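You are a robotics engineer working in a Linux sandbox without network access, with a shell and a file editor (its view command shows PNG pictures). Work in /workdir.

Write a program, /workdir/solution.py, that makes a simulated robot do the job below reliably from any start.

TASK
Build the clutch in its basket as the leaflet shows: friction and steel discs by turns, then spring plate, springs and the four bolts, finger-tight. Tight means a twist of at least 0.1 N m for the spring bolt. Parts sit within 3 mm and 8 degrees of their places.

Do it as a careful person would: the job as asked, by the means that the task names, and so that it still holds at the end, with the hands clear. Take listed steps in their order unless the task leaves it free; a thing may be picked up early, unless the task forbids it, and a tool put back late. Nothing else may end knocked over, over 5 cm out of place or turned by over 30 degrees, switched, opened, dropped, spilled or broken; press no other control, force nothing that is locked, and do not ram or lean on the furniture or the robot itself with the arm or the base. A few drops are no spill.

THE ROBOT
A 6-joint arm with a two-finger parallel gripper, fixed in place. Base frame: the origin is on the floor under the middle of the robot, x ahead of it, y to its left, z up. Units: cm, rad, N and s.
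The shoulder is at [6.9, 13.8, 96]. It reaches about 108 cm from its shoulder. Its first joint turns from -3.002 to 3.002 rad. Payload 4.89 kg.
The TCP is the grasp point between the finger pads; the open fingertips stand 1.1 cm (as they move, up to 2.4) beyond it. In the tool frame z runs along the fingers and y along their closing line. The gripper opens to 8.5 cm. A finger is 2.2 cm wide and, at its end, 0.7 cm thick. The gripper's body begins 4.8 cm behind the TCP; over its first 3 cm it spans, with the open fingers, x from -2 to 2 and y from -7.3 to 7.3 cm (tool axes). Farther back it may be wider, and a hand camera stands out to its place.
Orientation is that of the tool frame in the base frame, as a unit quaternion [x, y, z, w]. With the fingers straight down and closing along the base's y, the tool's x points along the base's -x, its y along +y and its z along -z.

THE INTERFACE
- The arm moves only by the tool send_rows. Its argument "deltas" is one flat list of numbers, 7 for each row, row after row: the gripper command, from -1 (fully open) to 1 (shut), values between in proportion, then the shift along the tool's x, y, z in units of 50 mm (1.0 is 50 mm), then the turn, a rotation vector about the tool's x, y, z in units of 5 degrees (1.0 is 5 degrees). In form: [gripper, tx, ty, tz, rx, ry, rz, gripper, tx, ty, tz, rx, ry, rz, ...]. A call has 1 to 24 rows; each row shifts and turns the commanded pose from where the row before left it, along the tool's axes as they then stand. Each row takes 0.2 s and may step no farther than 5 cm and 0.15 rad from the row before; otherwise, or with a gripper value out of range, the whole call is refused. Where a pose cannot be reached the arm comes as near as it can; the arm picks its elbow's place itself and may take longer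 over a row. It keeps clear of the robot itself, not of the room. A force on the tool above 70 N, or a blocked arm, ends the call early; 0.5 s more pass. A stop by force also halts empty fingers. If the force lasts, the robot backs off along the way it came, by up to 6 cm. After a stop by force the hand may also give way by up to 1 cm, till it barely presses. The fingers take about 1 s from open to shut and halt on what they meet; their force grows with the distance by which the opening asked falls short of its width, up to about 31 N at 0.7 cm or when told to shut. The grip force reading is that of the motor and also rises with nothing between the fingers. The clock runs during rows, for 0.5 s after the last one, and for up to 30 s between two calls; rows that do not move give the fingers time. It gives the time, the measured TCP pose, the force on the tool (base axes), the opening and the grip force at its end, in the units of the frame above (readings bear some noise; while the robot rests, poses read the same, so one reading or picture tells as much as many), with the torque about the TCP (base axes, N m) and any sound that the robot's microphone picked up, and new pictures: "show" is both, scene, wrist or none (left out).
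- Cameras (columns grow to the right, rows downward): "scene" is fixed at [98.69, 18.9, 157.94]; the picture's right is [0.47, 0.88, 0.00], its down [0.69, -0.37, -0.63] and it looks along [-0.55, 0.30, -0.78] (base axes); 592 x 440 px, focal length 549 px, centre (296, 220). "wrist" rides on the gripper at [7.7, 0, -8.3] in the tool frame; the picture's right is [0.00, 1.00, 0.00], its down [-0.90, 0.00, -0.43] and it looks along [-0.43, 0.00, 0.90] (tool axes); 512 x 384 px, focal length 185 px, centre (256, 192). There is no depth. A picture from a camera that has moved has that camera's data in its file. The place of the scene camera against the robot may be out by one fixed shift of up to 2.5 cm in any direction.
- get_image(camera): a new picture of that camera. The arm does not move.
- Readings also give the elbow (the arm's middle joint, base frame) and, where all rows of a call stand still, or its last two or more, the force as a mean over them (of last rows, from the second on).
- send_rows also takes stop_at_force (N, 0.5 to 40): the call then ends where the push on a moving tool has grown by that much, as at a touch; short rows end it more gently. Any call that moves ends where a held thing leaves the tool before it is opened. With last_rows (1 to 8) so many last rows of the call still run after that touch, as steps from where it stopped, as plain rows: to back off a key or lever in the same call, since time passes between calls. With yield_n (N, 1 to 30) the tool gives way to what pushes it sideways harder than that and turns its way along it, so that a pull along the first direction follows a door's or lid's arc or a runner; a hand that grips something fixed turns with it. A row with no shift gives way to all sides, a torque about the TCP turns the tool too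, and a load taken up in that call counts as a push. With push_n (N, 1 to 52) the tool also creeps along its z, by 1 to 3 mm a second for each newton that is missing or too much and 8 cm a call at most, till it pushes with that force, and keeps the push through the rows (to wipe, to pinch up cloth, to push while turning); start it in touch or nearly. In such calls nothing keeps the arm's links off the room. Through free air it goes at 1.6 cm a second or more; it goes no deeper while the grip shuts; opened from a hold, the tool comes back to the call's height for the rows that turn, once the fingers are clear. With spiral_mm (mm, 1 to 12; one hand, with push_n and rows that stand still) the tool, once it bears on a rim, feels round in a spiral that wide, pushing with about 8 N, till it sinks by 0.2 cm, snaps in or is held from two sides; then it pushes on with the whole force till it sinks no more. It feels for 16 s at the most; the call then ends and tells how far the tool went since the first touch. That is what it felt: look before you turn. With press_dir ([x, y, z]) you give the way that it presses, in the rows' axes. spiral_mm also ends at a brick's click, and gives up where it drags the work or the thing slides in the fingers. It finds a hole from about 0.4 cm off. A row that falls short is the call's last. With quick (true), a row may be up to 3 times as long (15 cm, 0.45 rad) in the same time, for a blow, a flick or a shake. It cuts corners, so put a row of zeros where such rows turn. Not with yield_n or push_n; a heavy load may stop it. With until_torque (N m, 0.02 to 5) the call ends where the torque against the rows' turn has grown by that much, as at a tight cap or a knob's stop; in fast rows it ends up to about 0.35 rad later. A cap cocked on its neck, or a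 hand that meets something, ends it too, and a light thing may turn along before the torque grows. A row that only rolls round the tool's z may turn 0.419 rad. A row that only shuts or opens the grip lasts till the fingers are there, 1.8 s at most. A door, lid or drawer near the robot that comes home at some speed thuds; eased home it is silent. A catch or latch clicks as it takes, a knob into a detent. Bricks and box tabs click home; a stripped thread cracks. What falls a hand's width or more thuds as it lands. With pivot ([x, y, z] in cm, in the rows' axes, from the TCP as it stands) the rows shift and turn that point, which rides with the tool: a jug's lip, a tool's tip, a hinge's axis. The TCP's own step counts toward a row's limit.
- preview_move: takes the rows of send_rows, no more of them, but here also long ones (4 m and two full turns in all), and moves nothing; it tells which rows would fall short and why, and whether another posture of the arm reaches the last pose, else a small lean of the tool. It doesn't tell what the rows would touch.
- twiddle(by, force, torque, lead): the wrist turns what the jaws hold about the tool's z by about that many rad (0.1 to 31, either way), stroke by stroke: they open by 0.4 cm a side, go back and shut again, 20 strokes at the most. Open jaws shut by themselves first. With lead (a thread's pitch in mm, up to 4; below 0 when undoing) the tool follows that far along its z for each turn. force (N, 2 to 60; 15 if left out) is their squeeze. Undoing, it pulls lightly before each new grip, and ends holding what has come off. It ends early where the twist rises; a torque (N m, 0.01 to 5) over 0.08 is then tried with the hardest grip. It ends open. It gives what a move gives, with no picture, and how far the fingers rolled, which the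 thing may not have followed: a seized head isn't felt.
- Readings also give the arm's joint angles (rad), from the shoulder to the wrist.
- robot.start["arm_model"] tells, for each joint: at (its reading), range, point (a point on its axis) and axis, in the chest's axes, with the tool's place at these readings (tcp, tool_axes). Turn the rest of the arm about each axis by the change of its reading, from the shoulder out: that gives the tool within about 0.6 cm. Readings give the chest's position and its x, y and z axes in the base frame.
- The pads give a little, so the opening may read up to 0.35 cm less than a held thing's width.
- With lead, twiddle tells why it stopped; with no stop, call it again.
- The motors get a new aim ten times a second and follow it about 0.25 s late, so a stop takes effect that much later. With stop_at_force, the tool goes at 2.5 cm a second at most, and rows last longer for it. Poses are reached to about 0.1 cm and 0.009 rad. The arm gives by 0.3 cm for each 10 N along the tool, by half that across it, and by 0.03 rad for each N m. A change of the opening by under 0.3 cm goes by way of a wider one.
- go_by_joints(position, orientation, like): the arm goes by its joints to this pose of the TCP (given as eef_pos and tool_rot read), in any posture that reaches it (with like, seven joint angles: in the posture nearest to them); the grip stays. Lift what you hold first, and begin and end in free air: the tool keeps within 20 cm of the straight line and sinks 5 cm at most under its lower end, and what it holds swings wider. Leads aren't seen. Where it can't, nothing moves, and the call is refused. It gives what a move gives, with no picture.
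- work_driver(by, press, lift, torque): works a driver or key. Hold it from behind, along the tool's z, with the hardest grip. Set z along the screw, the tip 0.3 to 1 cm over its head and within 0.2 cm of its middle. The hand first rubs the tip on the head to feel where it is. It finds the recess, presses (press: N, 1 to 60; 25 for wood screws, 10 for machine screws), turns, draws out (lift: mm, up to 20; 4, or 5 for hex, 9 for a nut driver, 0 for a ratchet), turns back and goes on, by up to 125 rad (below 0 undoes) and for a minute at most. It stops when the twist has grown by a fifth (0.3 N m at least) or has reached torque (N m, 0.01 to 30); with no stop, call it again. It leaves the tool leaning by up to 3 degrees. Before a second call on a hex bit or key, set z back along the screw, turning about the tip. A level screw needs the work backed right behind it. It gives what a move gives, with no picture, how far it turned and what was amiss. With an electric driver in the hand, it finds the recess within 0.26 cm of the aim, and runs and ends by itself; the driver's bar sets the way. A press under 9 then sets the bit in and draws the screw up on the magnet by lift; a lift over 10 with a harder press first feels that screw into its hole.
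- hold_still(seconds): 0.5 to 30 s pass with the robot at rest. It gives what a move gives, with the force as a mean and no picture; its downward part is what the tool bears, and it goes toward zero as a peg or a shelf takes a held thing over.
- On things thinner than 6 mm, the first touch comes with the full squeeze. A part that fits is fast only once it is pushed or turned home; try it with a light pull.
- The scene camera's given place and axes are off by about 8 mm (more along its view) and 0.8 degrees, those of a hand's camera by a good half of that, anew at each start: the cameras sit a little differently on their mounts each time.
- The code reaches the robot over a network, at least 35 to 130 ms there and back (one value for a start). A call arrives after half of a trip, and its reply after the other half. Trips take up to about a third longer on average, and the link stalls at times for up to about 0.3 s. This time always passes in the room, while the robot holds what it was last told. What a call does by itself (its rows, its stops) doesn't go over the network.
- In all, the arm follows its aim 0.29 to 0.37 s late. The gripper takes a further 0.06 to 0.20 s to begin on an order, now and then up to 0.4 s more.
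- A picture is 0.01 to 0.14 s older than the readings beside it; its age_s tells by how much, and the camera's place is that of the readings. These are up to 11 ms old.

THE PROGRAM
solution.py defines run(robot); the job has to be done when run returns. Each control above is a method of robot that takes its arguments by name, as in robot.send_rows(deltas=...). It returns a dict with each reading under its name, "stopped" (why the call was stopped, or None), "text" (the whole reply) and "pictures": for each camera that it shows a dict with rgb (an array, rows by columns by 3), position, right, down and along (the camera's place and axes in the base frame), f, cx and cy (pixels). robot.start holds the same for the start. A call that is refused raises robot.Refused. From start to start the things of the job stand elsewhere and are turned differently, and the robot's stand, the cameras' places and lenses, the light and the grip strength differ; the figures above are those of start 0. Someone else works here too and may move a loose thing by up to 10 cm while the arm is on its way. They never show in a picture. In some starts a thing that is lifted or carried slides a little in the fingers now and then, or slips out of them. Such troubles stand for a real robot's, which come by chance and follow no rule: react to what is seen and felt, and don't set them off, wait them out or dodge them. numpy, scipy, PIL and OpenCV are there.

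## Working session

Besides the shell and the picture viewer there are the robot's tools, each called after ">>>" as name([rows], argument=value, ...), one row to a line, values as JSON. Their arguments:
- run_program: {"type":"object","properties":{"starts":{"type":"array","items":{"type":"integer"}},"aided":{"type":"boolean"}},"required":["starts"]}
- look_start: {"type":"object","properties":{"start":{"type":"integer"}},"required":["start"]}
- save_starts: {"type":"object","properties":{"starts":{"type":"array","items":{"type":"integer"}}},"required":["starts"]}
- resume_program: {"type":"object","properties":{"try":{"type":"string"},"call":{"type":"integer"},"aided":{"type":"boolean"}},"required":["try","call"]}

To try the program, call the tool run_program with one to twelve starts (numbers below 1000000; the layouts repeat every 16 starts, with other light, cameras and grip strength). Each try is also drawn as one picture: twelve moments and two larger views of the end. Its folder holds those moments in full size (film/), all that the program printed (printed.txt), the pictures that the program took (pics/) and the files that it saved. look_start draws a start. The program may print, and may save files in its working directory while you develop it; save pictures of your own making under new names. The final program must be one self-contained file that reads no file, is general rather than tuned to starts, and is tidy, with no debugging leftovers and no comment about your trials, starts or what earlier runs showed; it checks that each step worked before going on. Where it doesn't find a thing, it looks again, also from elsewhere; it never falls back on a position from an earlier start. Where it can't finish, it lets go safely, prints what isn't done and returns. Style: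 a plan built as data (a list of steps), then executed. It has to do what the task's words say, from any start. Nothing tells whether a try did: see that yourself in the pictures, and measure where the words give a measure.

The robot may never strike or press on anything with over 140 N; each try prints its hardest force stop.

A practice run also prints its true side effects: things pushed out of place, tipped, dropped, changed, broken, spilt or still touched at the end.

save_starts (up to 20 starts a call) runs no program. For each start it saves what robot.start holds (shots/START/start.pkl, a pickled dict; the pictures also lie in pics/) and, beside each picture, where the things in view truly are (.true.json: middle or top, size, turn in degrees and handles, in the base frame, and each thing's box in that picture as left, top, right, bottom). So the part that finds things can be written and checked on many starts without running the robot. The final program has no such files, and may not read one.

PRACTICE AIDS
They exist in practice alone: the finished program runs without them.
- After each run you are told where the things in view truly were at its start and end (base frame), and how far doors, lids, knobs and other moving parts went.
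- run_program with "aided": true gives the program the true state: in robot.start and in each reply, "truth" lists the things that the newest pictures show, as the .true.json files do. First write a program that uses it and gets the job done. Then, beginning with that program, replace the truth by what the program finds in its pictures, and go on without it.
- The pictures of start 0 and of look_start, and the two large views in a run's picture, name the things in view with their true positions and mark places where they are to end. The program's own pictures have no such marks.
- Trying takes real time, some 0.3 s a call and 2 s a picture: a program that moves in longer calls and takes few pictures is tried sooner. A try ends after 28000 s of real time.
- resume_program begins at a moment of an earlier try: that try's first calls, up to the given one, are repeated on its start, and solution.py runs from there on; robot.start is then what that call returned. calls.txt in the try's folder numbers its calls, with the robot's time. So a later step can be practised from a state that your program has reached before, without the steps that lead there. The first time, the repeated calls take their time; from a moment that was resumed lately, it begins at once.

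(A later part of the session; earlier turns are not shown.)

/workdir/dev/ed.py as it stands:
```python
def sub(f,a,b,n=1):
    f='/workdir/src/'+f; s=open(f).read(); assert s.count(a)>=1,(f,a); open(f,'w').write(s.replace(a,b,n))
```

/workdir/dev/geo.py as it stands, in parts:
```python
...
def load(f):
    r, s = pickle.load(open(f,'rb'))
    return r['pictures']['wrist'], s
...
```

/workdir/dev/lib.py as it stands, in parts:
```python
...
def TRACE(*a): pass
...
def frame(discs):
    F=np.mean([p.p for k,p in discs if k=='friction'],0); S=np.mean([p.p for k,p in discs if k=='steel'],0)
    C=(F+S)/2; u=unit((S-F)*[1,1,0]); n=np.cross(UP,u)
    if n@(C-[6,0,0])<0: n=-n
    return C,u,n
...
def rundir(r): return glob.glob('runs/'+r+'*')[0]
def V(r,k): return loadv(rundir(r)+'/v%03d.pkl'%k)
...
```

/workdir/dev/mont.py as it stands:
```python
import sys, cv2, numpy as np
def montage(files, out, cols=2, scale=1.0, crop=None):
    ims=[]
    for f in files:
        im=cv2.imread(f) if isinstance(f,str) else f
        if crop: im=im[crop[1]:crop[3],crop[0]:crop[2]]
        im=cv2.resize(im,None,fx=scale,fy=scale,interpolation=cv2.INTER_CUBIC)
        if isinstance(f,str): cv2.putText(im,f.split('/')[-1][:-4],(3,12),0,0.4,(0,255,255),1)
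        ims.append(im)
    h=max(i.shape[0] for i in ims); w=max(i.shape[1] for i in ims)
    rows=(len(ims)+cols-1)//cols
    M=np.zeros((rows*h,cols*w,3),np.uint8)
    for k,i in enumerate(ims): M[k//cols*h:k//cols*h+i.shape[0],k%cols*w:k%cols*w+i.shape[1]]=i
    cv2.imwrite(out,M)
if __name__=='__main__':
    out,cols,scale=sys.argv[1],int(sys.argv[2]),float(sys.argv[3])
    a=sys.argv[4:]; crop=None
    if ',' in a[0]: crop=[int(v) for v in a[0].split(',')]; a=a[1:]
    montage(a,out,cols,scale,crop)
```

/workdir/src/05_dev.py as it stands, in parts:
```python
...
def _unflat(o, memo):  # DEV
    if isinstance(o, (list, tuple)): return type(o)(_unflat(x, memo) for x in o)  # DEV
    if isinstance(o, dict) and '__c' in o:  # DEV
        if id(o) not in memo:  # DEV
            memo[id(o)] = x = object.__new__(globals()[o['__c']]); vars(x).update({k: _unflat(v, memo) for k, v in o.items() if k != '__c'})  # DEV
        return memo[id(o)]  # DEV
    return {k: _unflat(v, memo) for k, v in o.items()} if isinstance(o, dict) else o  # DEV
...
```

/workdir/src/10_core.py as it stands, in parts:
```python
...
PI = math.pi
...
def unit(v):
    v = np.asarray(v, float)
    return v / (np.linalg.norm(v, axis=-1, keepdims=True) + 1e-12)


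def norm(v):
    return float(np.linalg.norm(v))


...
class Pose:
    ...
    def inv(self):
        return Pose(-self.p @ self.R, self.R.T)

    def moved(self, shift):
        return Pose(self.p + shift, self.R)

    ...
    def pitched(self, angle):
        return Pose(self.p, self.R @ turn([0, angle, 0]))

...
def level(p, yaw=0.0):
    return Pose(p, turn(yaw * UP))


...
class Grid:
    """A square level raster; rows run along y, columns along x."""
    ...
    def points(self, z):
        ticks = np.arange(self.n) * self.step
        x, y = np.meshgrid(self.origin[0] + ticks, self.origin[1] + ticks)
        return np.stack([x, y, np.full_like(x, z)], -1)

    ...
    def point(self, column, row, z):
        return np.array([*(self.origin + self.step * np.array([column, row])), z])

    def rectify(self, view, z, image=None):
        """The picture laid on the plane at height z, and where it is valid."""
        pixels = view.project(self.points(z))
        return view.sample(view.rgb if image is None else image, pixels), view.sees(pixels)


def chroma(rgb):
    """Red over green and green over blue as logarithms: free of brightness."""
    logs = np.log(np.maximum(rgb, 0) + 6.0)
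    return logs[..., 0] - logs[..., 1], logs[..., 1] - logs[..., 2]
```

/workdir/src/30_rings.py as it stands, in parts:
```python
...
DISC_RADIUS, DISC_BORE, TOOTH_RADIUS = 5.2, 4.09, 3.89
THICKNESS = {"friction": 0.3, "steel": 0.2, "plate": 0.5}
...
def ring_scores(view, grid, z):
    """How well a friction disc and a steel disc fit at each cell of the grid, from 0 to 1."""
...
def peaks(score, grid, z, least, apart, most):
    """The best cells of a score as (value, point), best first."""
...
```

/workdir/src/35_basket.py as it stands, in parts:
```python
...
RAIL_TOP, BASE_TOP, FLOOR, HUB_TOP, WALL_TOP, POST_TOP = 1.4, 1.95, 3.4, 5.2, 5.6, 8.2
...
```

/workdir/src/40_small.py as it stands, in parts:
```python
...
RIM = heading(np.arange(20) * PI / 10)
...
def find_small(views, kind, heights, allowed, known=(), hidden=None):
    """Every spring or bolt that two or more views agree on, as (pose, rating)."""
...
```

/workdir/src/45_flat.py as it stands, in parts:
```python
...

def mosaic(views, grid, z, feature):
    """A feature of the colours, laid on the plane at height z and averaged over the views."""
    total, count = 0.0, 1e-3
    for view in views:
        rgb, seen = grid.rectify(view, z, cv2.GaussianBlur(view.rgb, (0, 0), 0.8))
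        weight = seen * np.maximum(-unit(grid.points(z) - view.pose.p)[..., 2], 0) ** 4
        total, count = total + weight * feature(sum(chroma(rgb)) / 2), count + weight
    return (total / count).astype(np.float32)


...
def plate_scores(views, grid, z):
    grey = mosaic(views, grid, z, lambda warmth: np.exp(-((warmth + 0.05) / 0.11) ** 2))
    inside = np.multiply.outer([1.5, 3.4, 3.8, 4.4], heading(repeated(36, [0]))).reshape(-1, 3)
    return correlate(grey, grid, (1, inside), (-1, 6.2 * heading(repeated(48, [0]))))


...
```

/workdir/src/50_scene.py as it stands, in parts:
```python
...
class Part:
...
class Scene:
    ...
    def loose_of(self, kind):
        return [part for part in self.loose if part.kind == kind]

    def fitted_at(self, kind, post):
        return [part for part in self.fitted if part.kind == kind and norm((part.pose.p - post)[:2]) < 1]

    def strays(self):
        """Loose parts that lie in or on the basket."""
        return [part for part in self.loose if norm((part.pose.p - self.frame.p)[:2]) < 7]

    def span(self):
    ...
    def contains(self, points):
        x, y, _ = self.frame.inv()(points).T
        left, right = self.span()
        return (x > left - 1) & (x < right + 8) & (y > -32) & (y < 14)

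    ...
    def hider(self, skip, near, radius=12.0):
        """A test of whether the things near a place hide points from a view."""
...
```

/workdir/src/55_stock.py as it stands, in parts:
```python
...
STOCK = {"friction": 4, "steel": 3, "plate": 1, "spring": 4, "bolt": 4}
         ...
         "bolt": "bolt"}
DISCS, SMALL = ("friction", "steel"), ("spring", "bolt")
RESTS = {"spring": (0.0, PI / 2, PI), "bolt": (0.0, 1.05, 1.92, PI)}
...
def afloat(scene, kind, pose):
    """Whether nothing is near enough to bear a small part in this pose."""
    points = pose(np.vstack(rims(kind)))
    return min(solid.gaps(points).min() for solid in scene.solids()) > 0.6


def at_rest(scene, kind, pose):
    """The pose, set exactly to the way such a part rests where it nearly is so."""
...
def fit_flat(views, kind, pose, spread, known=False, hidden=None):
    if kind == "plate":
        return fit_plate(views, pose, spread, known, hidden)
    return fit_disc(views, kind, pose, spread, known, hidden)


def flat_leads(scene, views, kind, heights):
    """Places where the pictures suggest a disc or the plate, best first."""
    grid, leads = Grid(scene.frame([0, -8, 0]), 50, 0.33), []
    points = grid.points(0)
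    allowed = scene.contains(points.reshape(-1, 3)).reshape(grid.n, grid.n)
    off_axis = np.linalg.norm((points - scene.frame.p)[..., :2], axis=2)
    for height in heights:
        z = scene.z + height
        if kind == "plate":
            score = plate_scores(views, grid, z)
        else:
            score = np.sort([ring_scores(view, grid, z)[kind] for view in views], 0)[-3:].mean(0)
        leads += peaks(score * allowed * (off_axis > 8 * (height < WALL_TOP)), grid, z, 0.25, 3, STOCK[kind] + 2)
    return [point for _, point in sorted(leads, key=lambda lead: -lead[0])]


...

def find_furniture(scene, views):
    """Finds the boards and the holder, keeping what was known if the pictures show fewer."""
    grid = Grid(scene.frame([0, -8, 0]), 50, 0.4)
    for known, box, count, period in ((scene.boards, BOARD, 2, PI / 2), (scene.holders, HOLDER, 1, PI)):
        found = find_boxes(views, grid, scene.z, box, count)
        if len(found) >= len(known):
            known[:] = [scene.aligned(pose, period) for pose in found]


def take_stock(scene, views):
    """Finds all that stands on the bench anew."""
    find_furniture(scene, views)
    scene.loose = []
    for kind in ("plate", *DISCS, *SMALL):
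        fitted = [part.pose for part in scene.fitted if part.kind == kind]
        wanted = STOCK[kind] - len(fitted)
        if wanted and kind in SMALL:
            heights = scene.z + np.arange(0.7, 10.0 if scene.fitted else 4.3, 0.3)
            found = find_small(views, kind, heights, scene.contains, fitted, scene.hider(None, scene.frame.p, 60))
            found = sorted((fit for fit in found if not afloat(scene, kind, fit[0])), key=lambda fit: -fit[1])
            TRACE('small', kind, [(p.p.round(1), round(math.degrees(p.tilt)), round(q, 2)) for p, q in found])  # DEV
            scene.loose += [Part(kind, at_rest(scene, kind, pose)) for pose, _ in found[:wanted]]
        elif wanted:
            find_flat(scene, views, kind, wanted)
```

View /tmp/a.png

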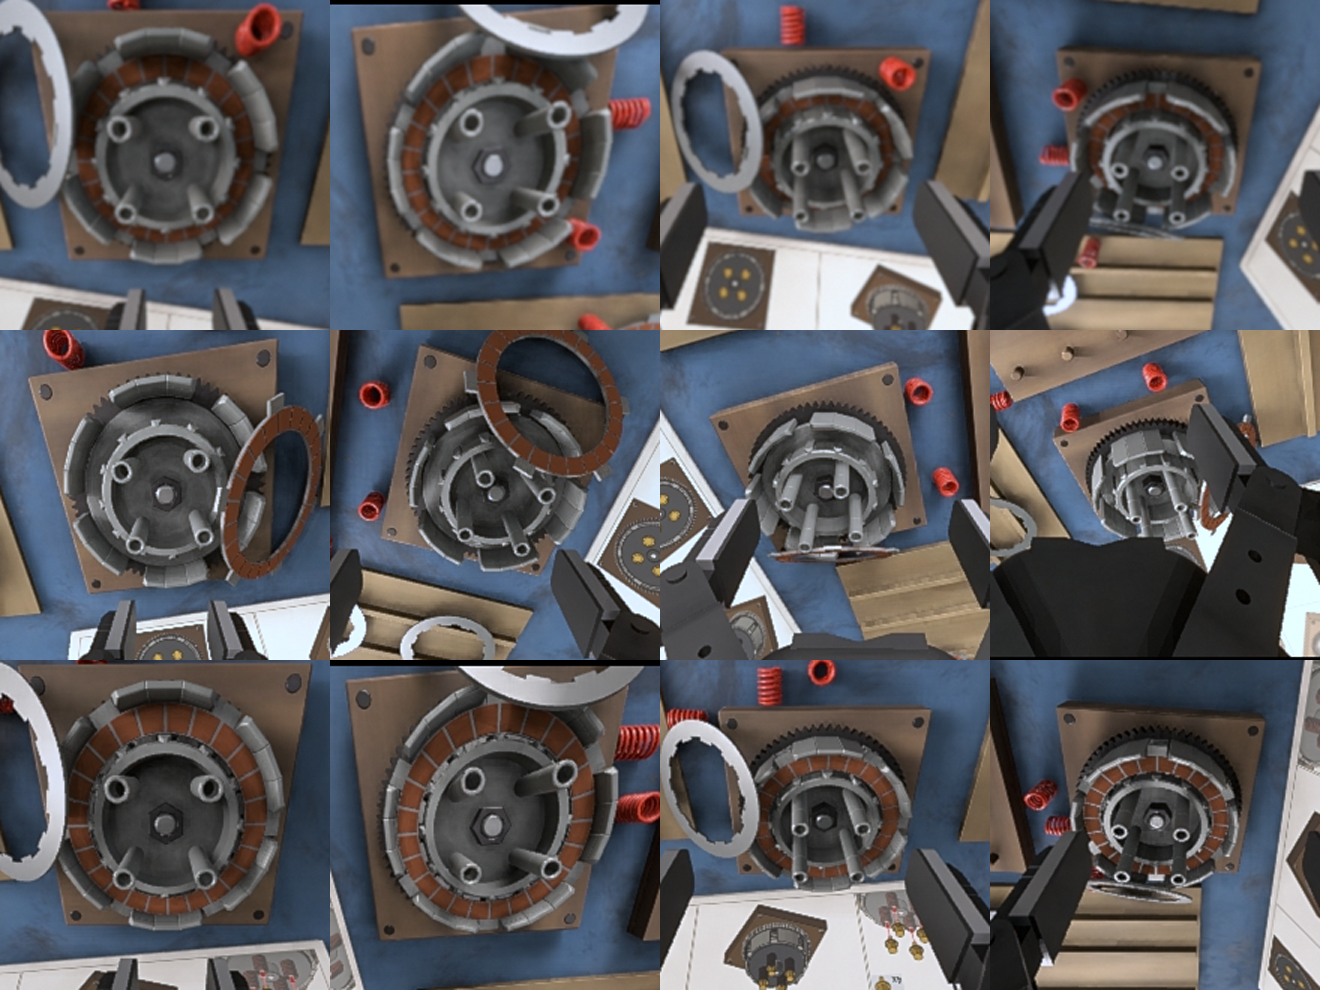

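```bash
cd /workdir && cat src/35_basket.py | head -20; cat > dev/t_lean.py <<'EOF'
exec(open('dev/lib.py').read())
def pics(r,t0,t1):
    return [int(l.split()[1]) for l in open(rundir(r)+'/trace.txt') if l.startswith('picture') and t0<float(l.split()[2])<=t1]
def searches(r):
    out=[];ks=[]
    for l in open(rundir(r)+'/trace.txt'):
        if l.startswith('picture'): ks.append(int(l.split()[1]))
        elif l.startswith('## looks') or l.startswith('##   looks') or l.startswith('##   in hand') or l.startswith('##   refit'): ks=[]
        elif l.startswith('## search'): out.append((float(l.split()[2]),ks)); ks=[]
    return out
def scene_before(r,t):
    f=max(f for f in glob.glob(rundir(r)+'/state_*.pkl') if float(f[-11:-4])<t); return _unflat(pickle.load(open(f,'rb')),{}).scene

def leaning_leads(scene, views, kind):
    """Poses near the basket at which the pictures suggest a tilted disc or plate, best first."""
    grid, pad, layers = Grid(scene.frame([0, -5, 0]), 27, 0.4), 16, 22
    heights = scene.z + 1.5 + grid.step * np.arange(-pad, layers + pad)
    volume = np.array([mosaic(views, grid, z, HUES[kind], POWER) for z in heights])
    bands = [(0.5, 2.8), (0.5, 4.5), (-1, 6.1)] if kind == "plate" else [(-0.5, 3.3), (1, 4.62), (-0.5, 6.0)]
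    size, leads = grid.n - 2 * pad, []
    for tilt in np.arange(0.2, 1.5, 0.2):
        for yaw in np.linspace(0, 2 * PI, int(28 * math.sin(tilt)) + 1, endpoint=False):
            pose = level([0, 0, 0], yaw).pitched(tilt)
            score = sum(weight / 20 * volume[z:z + layers, y:y + size, x:x + size] for weight, radius in bands
                        for x, y, z in np.rint(pose(radius * RIM) / grid.step).astype(int) + pad)
            score[heights[pad:-pad] < scene.z + DISC_RADIUS * math.sin(tilt) - 0.5] = 0
            z, y, x = np.array(np.unravel_index(score.argmax(), score.shape)) + pad
            leads.append((score.max(), pose.moved(grid.point(x, y, heights[z]))))
    return sorted(leads, key=lambda lead: -lead[0])
def mosaic(views, grid, z, feature, power=4):
    total, count = 0.0, 1e-3
    for view in views:
        rgb, seen = grid.rectify(view, z)
        weight = seen * np.maximum(-unit(grid.points(z) - view.pose.p)[..., 2], 0) ** power
        total, count = total + weight * feature(sum(chroma(rgb)) / 2), count + weight
    return (total / count).astype(np.float32)
grey=lambda w: np.exp(-((w + 0.05) / 0.11) ** 2)
HUES={'friction':lambda w: np.clip((w-0.28)/0.15,0,1),'steel':grey,'plate':grey}
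if __name__=='__main__':
  for r,i,kind in (('032_start72',1,'steel'),('032_start74',0,'friction'),('032_start71',-9,'steel'),('032_start71',-8,'steel')):
    t,ks=searches(r)[i]; sc=scene_before(r,t); vs=[V(r,k) for k in ks]; sc.loose=[]
    for POWER in (1,4):
        t0=time.time(); L=leaning_leads(sc,vs,kind); print(r,t,len(ks),POWER,round(time.time()-t0,1))
        seen=[]
        for s,p in L:
            if any(norm(p.p-q.p)<2 for q in seen): continue
            seen.append(p)
            near = sorted(vs, key=lambda view: norm(view.pose.p - p.p))[:5]
            q,sh=fit_flat(near,kind,p,(0.6,0.6,0.5,0.2,0.2),hidden=sc.hider(None,p.p))
            print('   ',round(s,2),sc.frame.inv()(p.p).round(1),round(math.degrees(p.tilt)),'->',sc.frame.inv()(q.p).round(1),round(math.degrees(q.tilt)),round(sh,2))
            if len(seen)==4: break
EOF
python3 dev/t_lean.py
```

```text
# ---------------------------------------------------------------- the basket (origin: on the bench under its axis)

RAIL_TOP, BASE_TOP, FLOOR, HUB_TOP, WALL_TOP, POST_TOP = 1.4, 1.95, 3.4, 5.2, 5.6, 8.2
POSTS = 2.6 * heading(PI / 4 + np.arange(4) * PI / 2)
OUTLINES["posts"] = Outline(*[circle(radius, repeated(12, [0]), POST_TOP, radius < 0.4, post[:2])
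                              for post in POSTS for radius in (0.31, 0.5)], bright=True)
OUTLINES["basket"] = Outline(circle(3.27, repeated(48, [0]), HUB_TOP, hole=True),
                             (OUTLINES["posts"].points, OUTLINES["posts"].normals), bright=True)


def log_grey(rgb):
    return np.log(np.maximum(rgb.mean(-1), 0) + 6.0)


def post_scores(view, grid, z):
    """How much each cell looks like the top of a post: a bright ring round a dark hole."""
    rgb, seen = grid.rectify(view, z)
    grey = cv2.GaussianBlur(log_grey(rgb), (0, 0), 0.05 / grid.step)
032_start72 206.7 9 1 4.3
    0.91 [ 20.  -14.2   1.5] 11 -> [ 20.  -14.4   1.6] 0 0.93
    0.52 [ 18.8 -14.6   3.9] 46 -> [ 19.8 -14.5   2.9] 16 0.36
    0.48 [ 8.4 -2.6  3.5] 34 -> [ 8.4 -2.5  3.4] 38 0.85
    0.46 [ 19.6 -17.4   5.9] 80 -> [ 19.6 -17.5   6.4] 84 0.28
032_start72 206.7 9 4 5.0
    0.91 [ 20.  -14.2   1.5] 11 -> [ 20.  -14.4   1.6] 0 0.93
    0.54 [ 18.8 -14.6   3.9] 46 -> [ 19.8 -14.5   2.9] 16 0.36
    0.54 [ 8.  -2.6  3.5] 46 -> [ 8.6 -2.4  3.4] 47 0.42
    0.47 [ 19.6 -17.4   5.9] 80 -> [ 19.6 -17.5   6.4] 84 0.28
032_start74 98.3 8 1 4.5
    0.52 [-18.8 -18.6   1.9] 11 -> [-19.  -18.7   1.7] 0 0.77
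    0.43 [-7.2  1.4  4.3] 46 -> [-7.1  1.5  4.1] 40 0.82
    0.39 [-18.  -18.6   4.7] 46 -> [-18.  -18.9   4.3] 38 0.39
    0.33 [-19.6 -17.8   9.1] 46 -> [-19.6 -18.    9.1] 44 0.31
032_start74 98.3 8 4 4.8
    0.62 [-19.2 -18.6   2.3] 11 -> [-19.  -18.7   1.7] 0 0.76
    0.59 [-7.2  1.   5.1] 46 -> [-7.1  1.5  4.1] 40 0.83
    0.48 [-18.  -18.6   3.9] 46 -> [-17.8 -18.7   4.1] 47 0.38
    0.4 [-19.6 -17.8   9.1] 46 -> [-19.6 -18.    9.1] 44 0.31
032_start71 1801.5 9 1 4.8
    0.57 [ 8.8 -1.8  3.9] 34 -> [ 8.8 -1.9  3.6] 34 0.92
    0.45 [-20.   -2.6   1.9] 11 -> [-20.2  -2.6   1.8] 1 0.6
    0.4 [20.  15.   4.3] 57 -> [21.1 15.5  4.5] 60 0.41
    0.31 [11.6 -3.4  9.9] 57 -> [11.3 -3.5  9.4] 54 0.28
032_start71 1801.5 9 4 4.6
    0.65 [ 8.8 -1.8  3.9] 34 -> [ 8.8 -1.9  3.6] 34 0.92
    0.48 [-20.4  -2.6   1.5] 11 -> [-20.2  -2.6   1.8] 1 0.6
    0.43 [20.  14.6  4.7] 57 -> [19.9 14.8  4.9] 70 0.3
    0.4 [-20.4  -3.    3.5] 23 -> [-20.1  -2.7   2.8] 18 0.17
032_start71 1873.9 8 1 3.7
    0.45 [ 8.4 -1.8  3.9] 34 -> [ 8.8 -1.9  3.6] 34 0.86
    0.44 [20.  14.6  4.3] 57 -> [18.9 14.6  4.9] 65 0.3
    0.4 [-20.4  -2.2   1.9] 11 -> [-20.2  -2.5   1.8] 1 0.57
    0.36 [18.  13.4  5.5] 80 -> [16.5 12.8  4.6] 82 0.3
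032_start71 1873.9 8 4 4.0
    0.55 [ 8.8 -1.8  3.5] 34 -> [ 8.8 -1.9  3.6] 34 0.86
    0.45 [-20.4  -2.6   1.9] 11 -> [-20.2  -2.5   1.8] 1 0.56
    0.44 [20.  14.6  4.3] 57 -> [18.9 14.6  4.9] 65 0.3
    0.39 [ 9.6 -3.8  5.5] 69 -> [ 9.7 -3.8  5.7] 67 0.31
```

```bash
cd /workdir && cat > /tmp/e1.py <<'EOF'
exec(open('dev/ed.py').read())
sub('45_flat.py', '''def mosaic(views, grid, z, feature):
    """A feature of the colours, laid on the plane at height z and averaged over the views."""''',
'''def greyness(warmth):
    return np.exp(-((warmth + 0.05) / 0.11) ** 2)


def brownness(warmth):
    return np.clip((warmth - 0.28) / 0.15, 0, 1)


def mosaic(views, grid, z, feature, steep=4):
    """A feature of the colours, laid on the plane at height z and averaged over the views, favouring steep ones."""''')
sub('45_flat.py', '0) ** 4\n', '0) ** steep\n')
sub('45_flat.py', '''    grey = mosaic(views, grid, z, lambda warmth: np.exp(-((warmth + 0.05) / 0.11) ** 2))
''', '''    grey = mosaic(views, grid, z, greyness)
''')
s=open('src/55_stock.py').read()
a=s.index('def flat_leads'); b=s.index('def find_furniture')
s=s[:a]+'''def level_leads(scene, views, kind, heights):
    """Poses in which the pictures suggest a level disc or plate, best first."""
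    grid, leads = Grid(scene.frame([0, -8, 0]), 50, 0.33), []
    points = grid.points(0)
    allowed = scene.contains(points.reshape(-1, 3)).reshape(grid.n, grid.n)
    off_axis = np.linalg.norm((points - scene.frame.p)[..., :2], axis=2)
    for height in heights:
        z = scene.z + height
        if kind == "plate":
            score = plate_scores(views, grid, z)
        else:
            score = np.sort([ring_scores(view, grid, z)[kind] for view in views], 0)[-3:].mean(0)
        leads += peaks(score * allowed * (off_axis > 8 * (height < WALL_TOP)), grid, z, 0.25, 3, STOCK[kind] + 2)
    return [level(point) for _, point in sorted(leads, key=lambda lead: -lead[0])]


def leaning_leads(scene, views, kind):
    """Poses round the basket in which the pictures suggest a tilted disc or plate, best first."""
    grid, pad, layers = Grid(scene.frame([0, -8, 0]), 27, 0.4), 16, 22
    heights = scene.z + 1.5 + grid.step * np.arange(-pad, layers + pad)
    volume = np.array([mosaic(views, grid, z, brownness if kind == "friction" else greyness, 1) for z in heights])
    centres = np.array([grid.points(z)[pad:-pad, pad:-pad] for z in heights[pad:-pad]])
    allowed = scene.frame.inv()(centres)[..., 1] < 11.5
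    for part in scene.loose:
        allowed &= np.linalg.norm((centres - part.pose.p)[..., :2], axis=-1) > 4
    bands = [(0.5, 2.8), (0.5, 4.5), (-1, 6.1)] if kind == "plate" else [(-0.5, 3.3), (1, 4.62), (-0.5, 6.0)]
    size, leads = grid.n - 2 * pad, []
    for tilt in np.arange(0.2, 1.5, 0.2):
        borne = allowed & (centres[..., 2] > scene.z + DISC_RADIUS * math.sin(tilt) - 0.5)
        for yaw in np.linspace(0, 2 * PI, int(28 * math.sin(tilt)) + 1, endpoint=False):
            pose = level([0, 0, 0], yaw).pitched(tilt)
            score = borne * sum(weight * volume[z:z + layers, y:y + size, x:x + size] for weight, radius in bands
                                for x, y, z in np.rint(pose(radius * RIM) / grid.step).astype(int) + pad)
            leads.append((score.max(), pose.moved(centres.reshape(-1, 3)[score.argmax()])))
    return [pose for _, pose in sorted(leads, key=lambda lead: -lead[0])]


def find_flat(scene, views, kind, leads, least):
    """Adds the missing discs or plate of one kind to the scene where fits from these leads bear them out."""
    def is_new(pose):
        return (all(norm(pose.p - part.pose.p) > 2.5 for part in scene.loose_of(kind))
                and all(norm(pose.p - part.pose.p) > 0.6 for part in scene.fitted))

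    fits = []
    for lead in list(filter(is_new, leads))[:24]:
        near = sorted(views, key=lambda view: norm(view.pose.p - lead.p))[:5]
        fits.append(fit_flat(near, kind, lead, (0.6, 0.6, 0.5, 0.2, 0.2), hidden=scene.hider(None, lead.p)))
        TRACE('flat', kind, scene.frame.inv()(lead.p).round(1), round(math.degrees(lead.tilt)), scene.frame.inv()(fits[-1][0].p).round(2), round(math.degrees(fits[-1][0].tilt)), round(fits[-1][1], 2))  # DEV
    for pose, share in sorted(fits, key=lambda fit: -fit[1]):
        if share > least and scene.missing(kind) and is_new(pose):
            scene.loose.append(Part(kind, at_rest(scene, kind, pose)))


'''+s[b:]
a=s.index('    for kind in ("plate", *DISCS, *SMALL):')
s=s[:a]+'''    for kind in filter(scene.missing, FLAT):
        find_flat(scene, views, kind, level_leads(scene, views, kind, [RAIL_TOP + THICKNESS[kind]]), 0.55)
    for kind in filter(scene.missing, FLAT):
        leads = level_leads(scene, views, kind, [0.5, 1.8, 2.8, 4.2, 5.9, 7.2, 8.5])[:12]
        find_flat(scene, views, kind, leads + leaning_leads(scene, views, kind), 0.3 if kind == "plate" else 0.5)
    for kind in filter(scene.missing, SMALL):
        fitted = [part.pose for part in scene.fitted if part.kind == kind]
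        heights = scene.z + np.arange(0.7, 10.0 if scene.fitted else 4.3, 0.3)
        found = find_small(views, kind, heights, scene.contains, fitted, scene.hider(None, scene.frame.p, 60))
        found = sorted((fit for fit in found if not afloat(scene, kind, fit[0])), key=lambda fit: -fit[1])
        TRACE('small', kind, [(p.p.round(1), round(math.degrees(p.tilt)), round(q, 2)) for p, q in found])  # DEV
        scene.loose += [Part(kind, at_rest(scene, kind, pose)) for pose, _ in found[:scene.missing(kind)]]
'''
s=s.replace('DISCS, SMALL = ("friction", "steel"), ("spring", "bolt")','DISCS, FLAT, SMALL = ("friction", "steel"), ("plate", "friction", "steel"), ("spring", "bolt")')
open('src/55_stock.py','w').write(s)
sub('50_scene.py','''    def fitted_at(self''','''    def missing(self, kind):
        return STOCK[kind] - sum(part.kind == kind for part in self.loose + self.fitted)

    def fitted_at(self''')
sub('50_scene.py','''        """Loose parts that lie in or on the basket."""
        return [part for part in self.loose if norm((part.pose.p - self.frame.p)[:2]) < 7]
''','''        """Loose parts that lie in, on or against the basket."""
        return [part for part in self.loose
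                if np.linalg.norm((part.pose(part.points()) - self.frame.p)[:, :2], axis=1).min() < 6.4]
''')
EOF
python3 /tmp/e1.py; cat > dev/t_lean.py <<'EOF'
exec(open('dev/lib.py').read())
if '-v' in sys.argv: TRACE=print
def searches(r):
    out=[];ks=[]
    for l in open(rundir(r)+'/trace.txt'):
        if l.startswith('picture'): ks.append(int(l.split()[1]))
        elif l.startswith('##   looks') or l.startswith('##   in hand') or l.startswith('##   refit'): ks=[]
        elif l.startswith('## search'): out.append((float(l.split()[2]),ks)); ks=[]
    return out
def scene_before(r,t):
    f=max(f for f in glob.glob(rundir(r)+'/state_*.pkl') if float(f[-11:-4])<t); return _unflat(pickle.load(open(f,'rb')),{}).scene
if __name__=='__main__':
  a=[x for x in sys.argv[1:] if x[0]!='-']
  for r,T in zip(a[::2],a[1::2]):
    t,ks=min(searches(r),key=lambda s:abs(s[0]-float(T))); sc=scene_before(r,t); vs=[V(r,k) for k in ks]
    t0=time.time(); take_stock(sc,vs); print(r,t,len(ks),round(time.time()-t0,1),{k:sc.missing(k) for k in STOCK})
    for p in sc.loose:
        if p.kind in FLAT and (p.pose.tilt>0.01 or p.kind=='plate'): print('    ',p.kind,sc.frame.inv()(p.pose.p).round(1),round(math.degrees(p.pose.tilt)),p in sc.strays())
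EOF
python3 dev/t_lean.py 032_start72 206 032_start72 327 032_start74 98 032_start74 189 032_start71 387 032_start71 462; python3 dev/t_stock.py
```

```text
032_start72 206.7 9 47.9 {'friction': 0, 'steel': 0, 'plate': 0, 'spring': 0, 'bolt': 0}
     plate [37.   2.4  1.9] 0 False
     steel [ 8.4 -2.5  3.4] 38 True
032_start72 327.8 8 56.5 {'friction': 0, 'steel': 0, 'plate': 0, 'spring': 0, 'bolt': 0}
     steel [ 9.1 -3.2  3.4] 38 True
     plate [-17.  -27.3   4.8] 98 False
     steel [ 18.4 -22.7   7.4] 83 False
032_start74 98.3 8 37.8 {'friction': 0, 'steel': 0, 'plate': 0, 'spring': 0, 'bolt': 0}
     plate [28.   2.8  2. ] 2 False
     friction [-7.1  1.5  4.1] 40 True
032_start74 189.2 9 32.3 {'friction': 0, 'steel': 0, 'plate': 0, 'spring': 0, 'bolt': 1}
     plate [28.1  2.7  2. ] 2 False
     friction [ 0.3 -0.1  6.1] 23 True
     friction [-7.1  1.5  4.1] 40 True
032_start71 387.9 9 45.9 {'friction': 0, 'steel': 0, 'plate': 0, 'spring': 0, 'bolt': 0}
     plate [ 19.7 -16.8   1.9] 0 False
     steel [ 8.8 -1.9  3.6] 34 True
032_start71 462.6 8 42.9 {'friction': 0, 'steel': 0, 'plate': 0, 'spring': 0, 'bolt': 0}
     plate [-20.3  -2.5   1.9] 0 False
     steel [ 8.8 -1.9  3.6] 34 True
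Still running in the background as job /tmp/bash_jobs.1000/795eb0a49766 (pid 7407).
```

```bash
cd /workdir && cat /tmp/bash_jobs.1000/795eb0a49766/stdout | tail -60; cat /tmp/bash_jobs.1000/795eb0a49766/stderr | tail; wc -l src/*.py; ls runs | tail -20
```

```text
032_start72 206.7 9 47.9 {'friction': 0, 'steel': 0, 'plate': 0, 'spring': 0, 'bolt': 0}
     plate [37.   2.4  1.9] 0 False
     steel [ 8.4 -2.5  3.4] 38 True
032_start72 327.8 8 56.5 {'friction': 0, 'steel': 0, 'plate': 0, 'spring': 0, 'bolt': 0}
     steel [ 9.1 -3.2  3.4] 38 True
     plate [-17.  -27.3   4.8] 98 False
     steel [ 18.4 -22.7   7.4] 83 False
032_start74 98.3 8 37.8 {'friction': 0, 'steel': 0, 'plate': 0, 'spring': 0, 'bolt': 0}
     plate [28.   2.8  2. ] 2 False
     friction [-7.1  1.5  4.1] 40 True
032_start74 189.2 9 32.3 {'friction': 0, 'steel': 0, 'plate': 0, 'spring': 0, 'bolt': 1}
     plate [28.1  2.7  2. ] 2 False
     friction [ 0.3 -0.1  6.1] 23 True
     friction [-7.1  1.5  4.1] 40 True
032_start71 387.9 9 45.9 {'friction': 0, 'steel': 0, 'plate': 0, 'spring': 0, 'bolt': 0}
     plate [ 19.7 -16.8   1.9] 0 False
     steel [ 8.8 -1.9  3.6] 34 True
032_start71 462.6 8 42.9 {'friction': 0, 'steel': 0, 'plate': 0, 'spring': 0, 'bolt': 0}
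     plate [-20.3  -2.5   1.9] 0 False
     steel [ 8.8 -1.9  3.6] 34 True
5 {'friction': 4, 'steel': 3, 'plate': 1, 'spring': 4, 'bolt': 4} 24 [-0.03 -0.1 ]
      steel [ 0.17  0.11 -1.35] 16 0 -5.8
      bolt [0.   0.   0.05] 0 6 0
12 {'friction': 4, 'steel': 2, 'plate': 1, 'spring': 4, 'bolt': 4} 34 [-0.14 -0.09]
14 {'friction': 4, 'steel': 3, 'plate': 1, 'spring': 4, 'bolt': 4} 20 [0.11 0.08]
17 {'friction': 4, 'steel': 2, 'plate': 1, 'spring': 4, 'bolt': 4} 35 [ 0.12 -0.03]
18 {'friction': 4, 'steel': 3, 'plate': 1, 'spring': 4, 'bolt': 4} 20 [ 0.12 -0.06]
19 {'friction': 4, 'steel': 2, 'plate': 1, 'spring': 4, 'bolt': 3} 35 [-0.11  0.12]
      spring [-0.02 -0.02  0.06] 0 11 0
20 {'friction': 4, 'steel': 3, 'plate': 1, 'spring': 4, 'bolt': 4} 23 [-0.08  0.12]
23 {'friction': 4, 'steel': 3, 'plate': 1, 'spring': 4, 'bolt': 4} 31 [ 0.01 -0.12]
24 {'friction': 4, 'steel': 3, 'plate': 1, 'spring': 4, 'bolt': 4} 37 [-0.17 -0.09]
      steel [-5.08 -6.81  5.03] 38 0 3.4
26 {'friction': 4, 'steel': 3, 'plate': 1, 'spring': 4, 'bolt': 4} 19 [ 0.15 -0.04]
      plate [  5.98 -15.35  -0.97] 5 2 8.9
      spring [ 0.15 -0.01 -0.15] 0 13 0
      bolt [-0.18  0.11  0.48] 132 0 0
27 {'friction': 4, 'steel': 2, 'plate': 1, 'spring': 4, 'bolt': 4} 34 [ 0.14 -0.18]
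31 {'friction': 4, 'steel': 3, 'plate': 1, 'spring': 4, 'bolt': 4} 16 [0.12 0.03]
    31 src/05_dev.py
   197 src/10_core.py
    49 src/15_hand.py
   207 src/20_arm.py
   258 src/30_rings.py
    53 src/35_basket.py
   176 src/40_small.py
    73 src/45_flat.py
   131 src/50_scene.py
   160 src/55_stock.py
    58 src/60_survey.py
   245 src/70_plan.py
   262 src/80_job.py
   211 src/90_main.py
  2111 total
027_start53
027_start55
027_start56
027_start58
027_start60
028_start52
028_start53
028_start60
029_start60
030_start60
031_start64
031_start65
031_start70
031_start75
032_start66
032_start67
032_start71
032_start72
032_start73
032_start74
```

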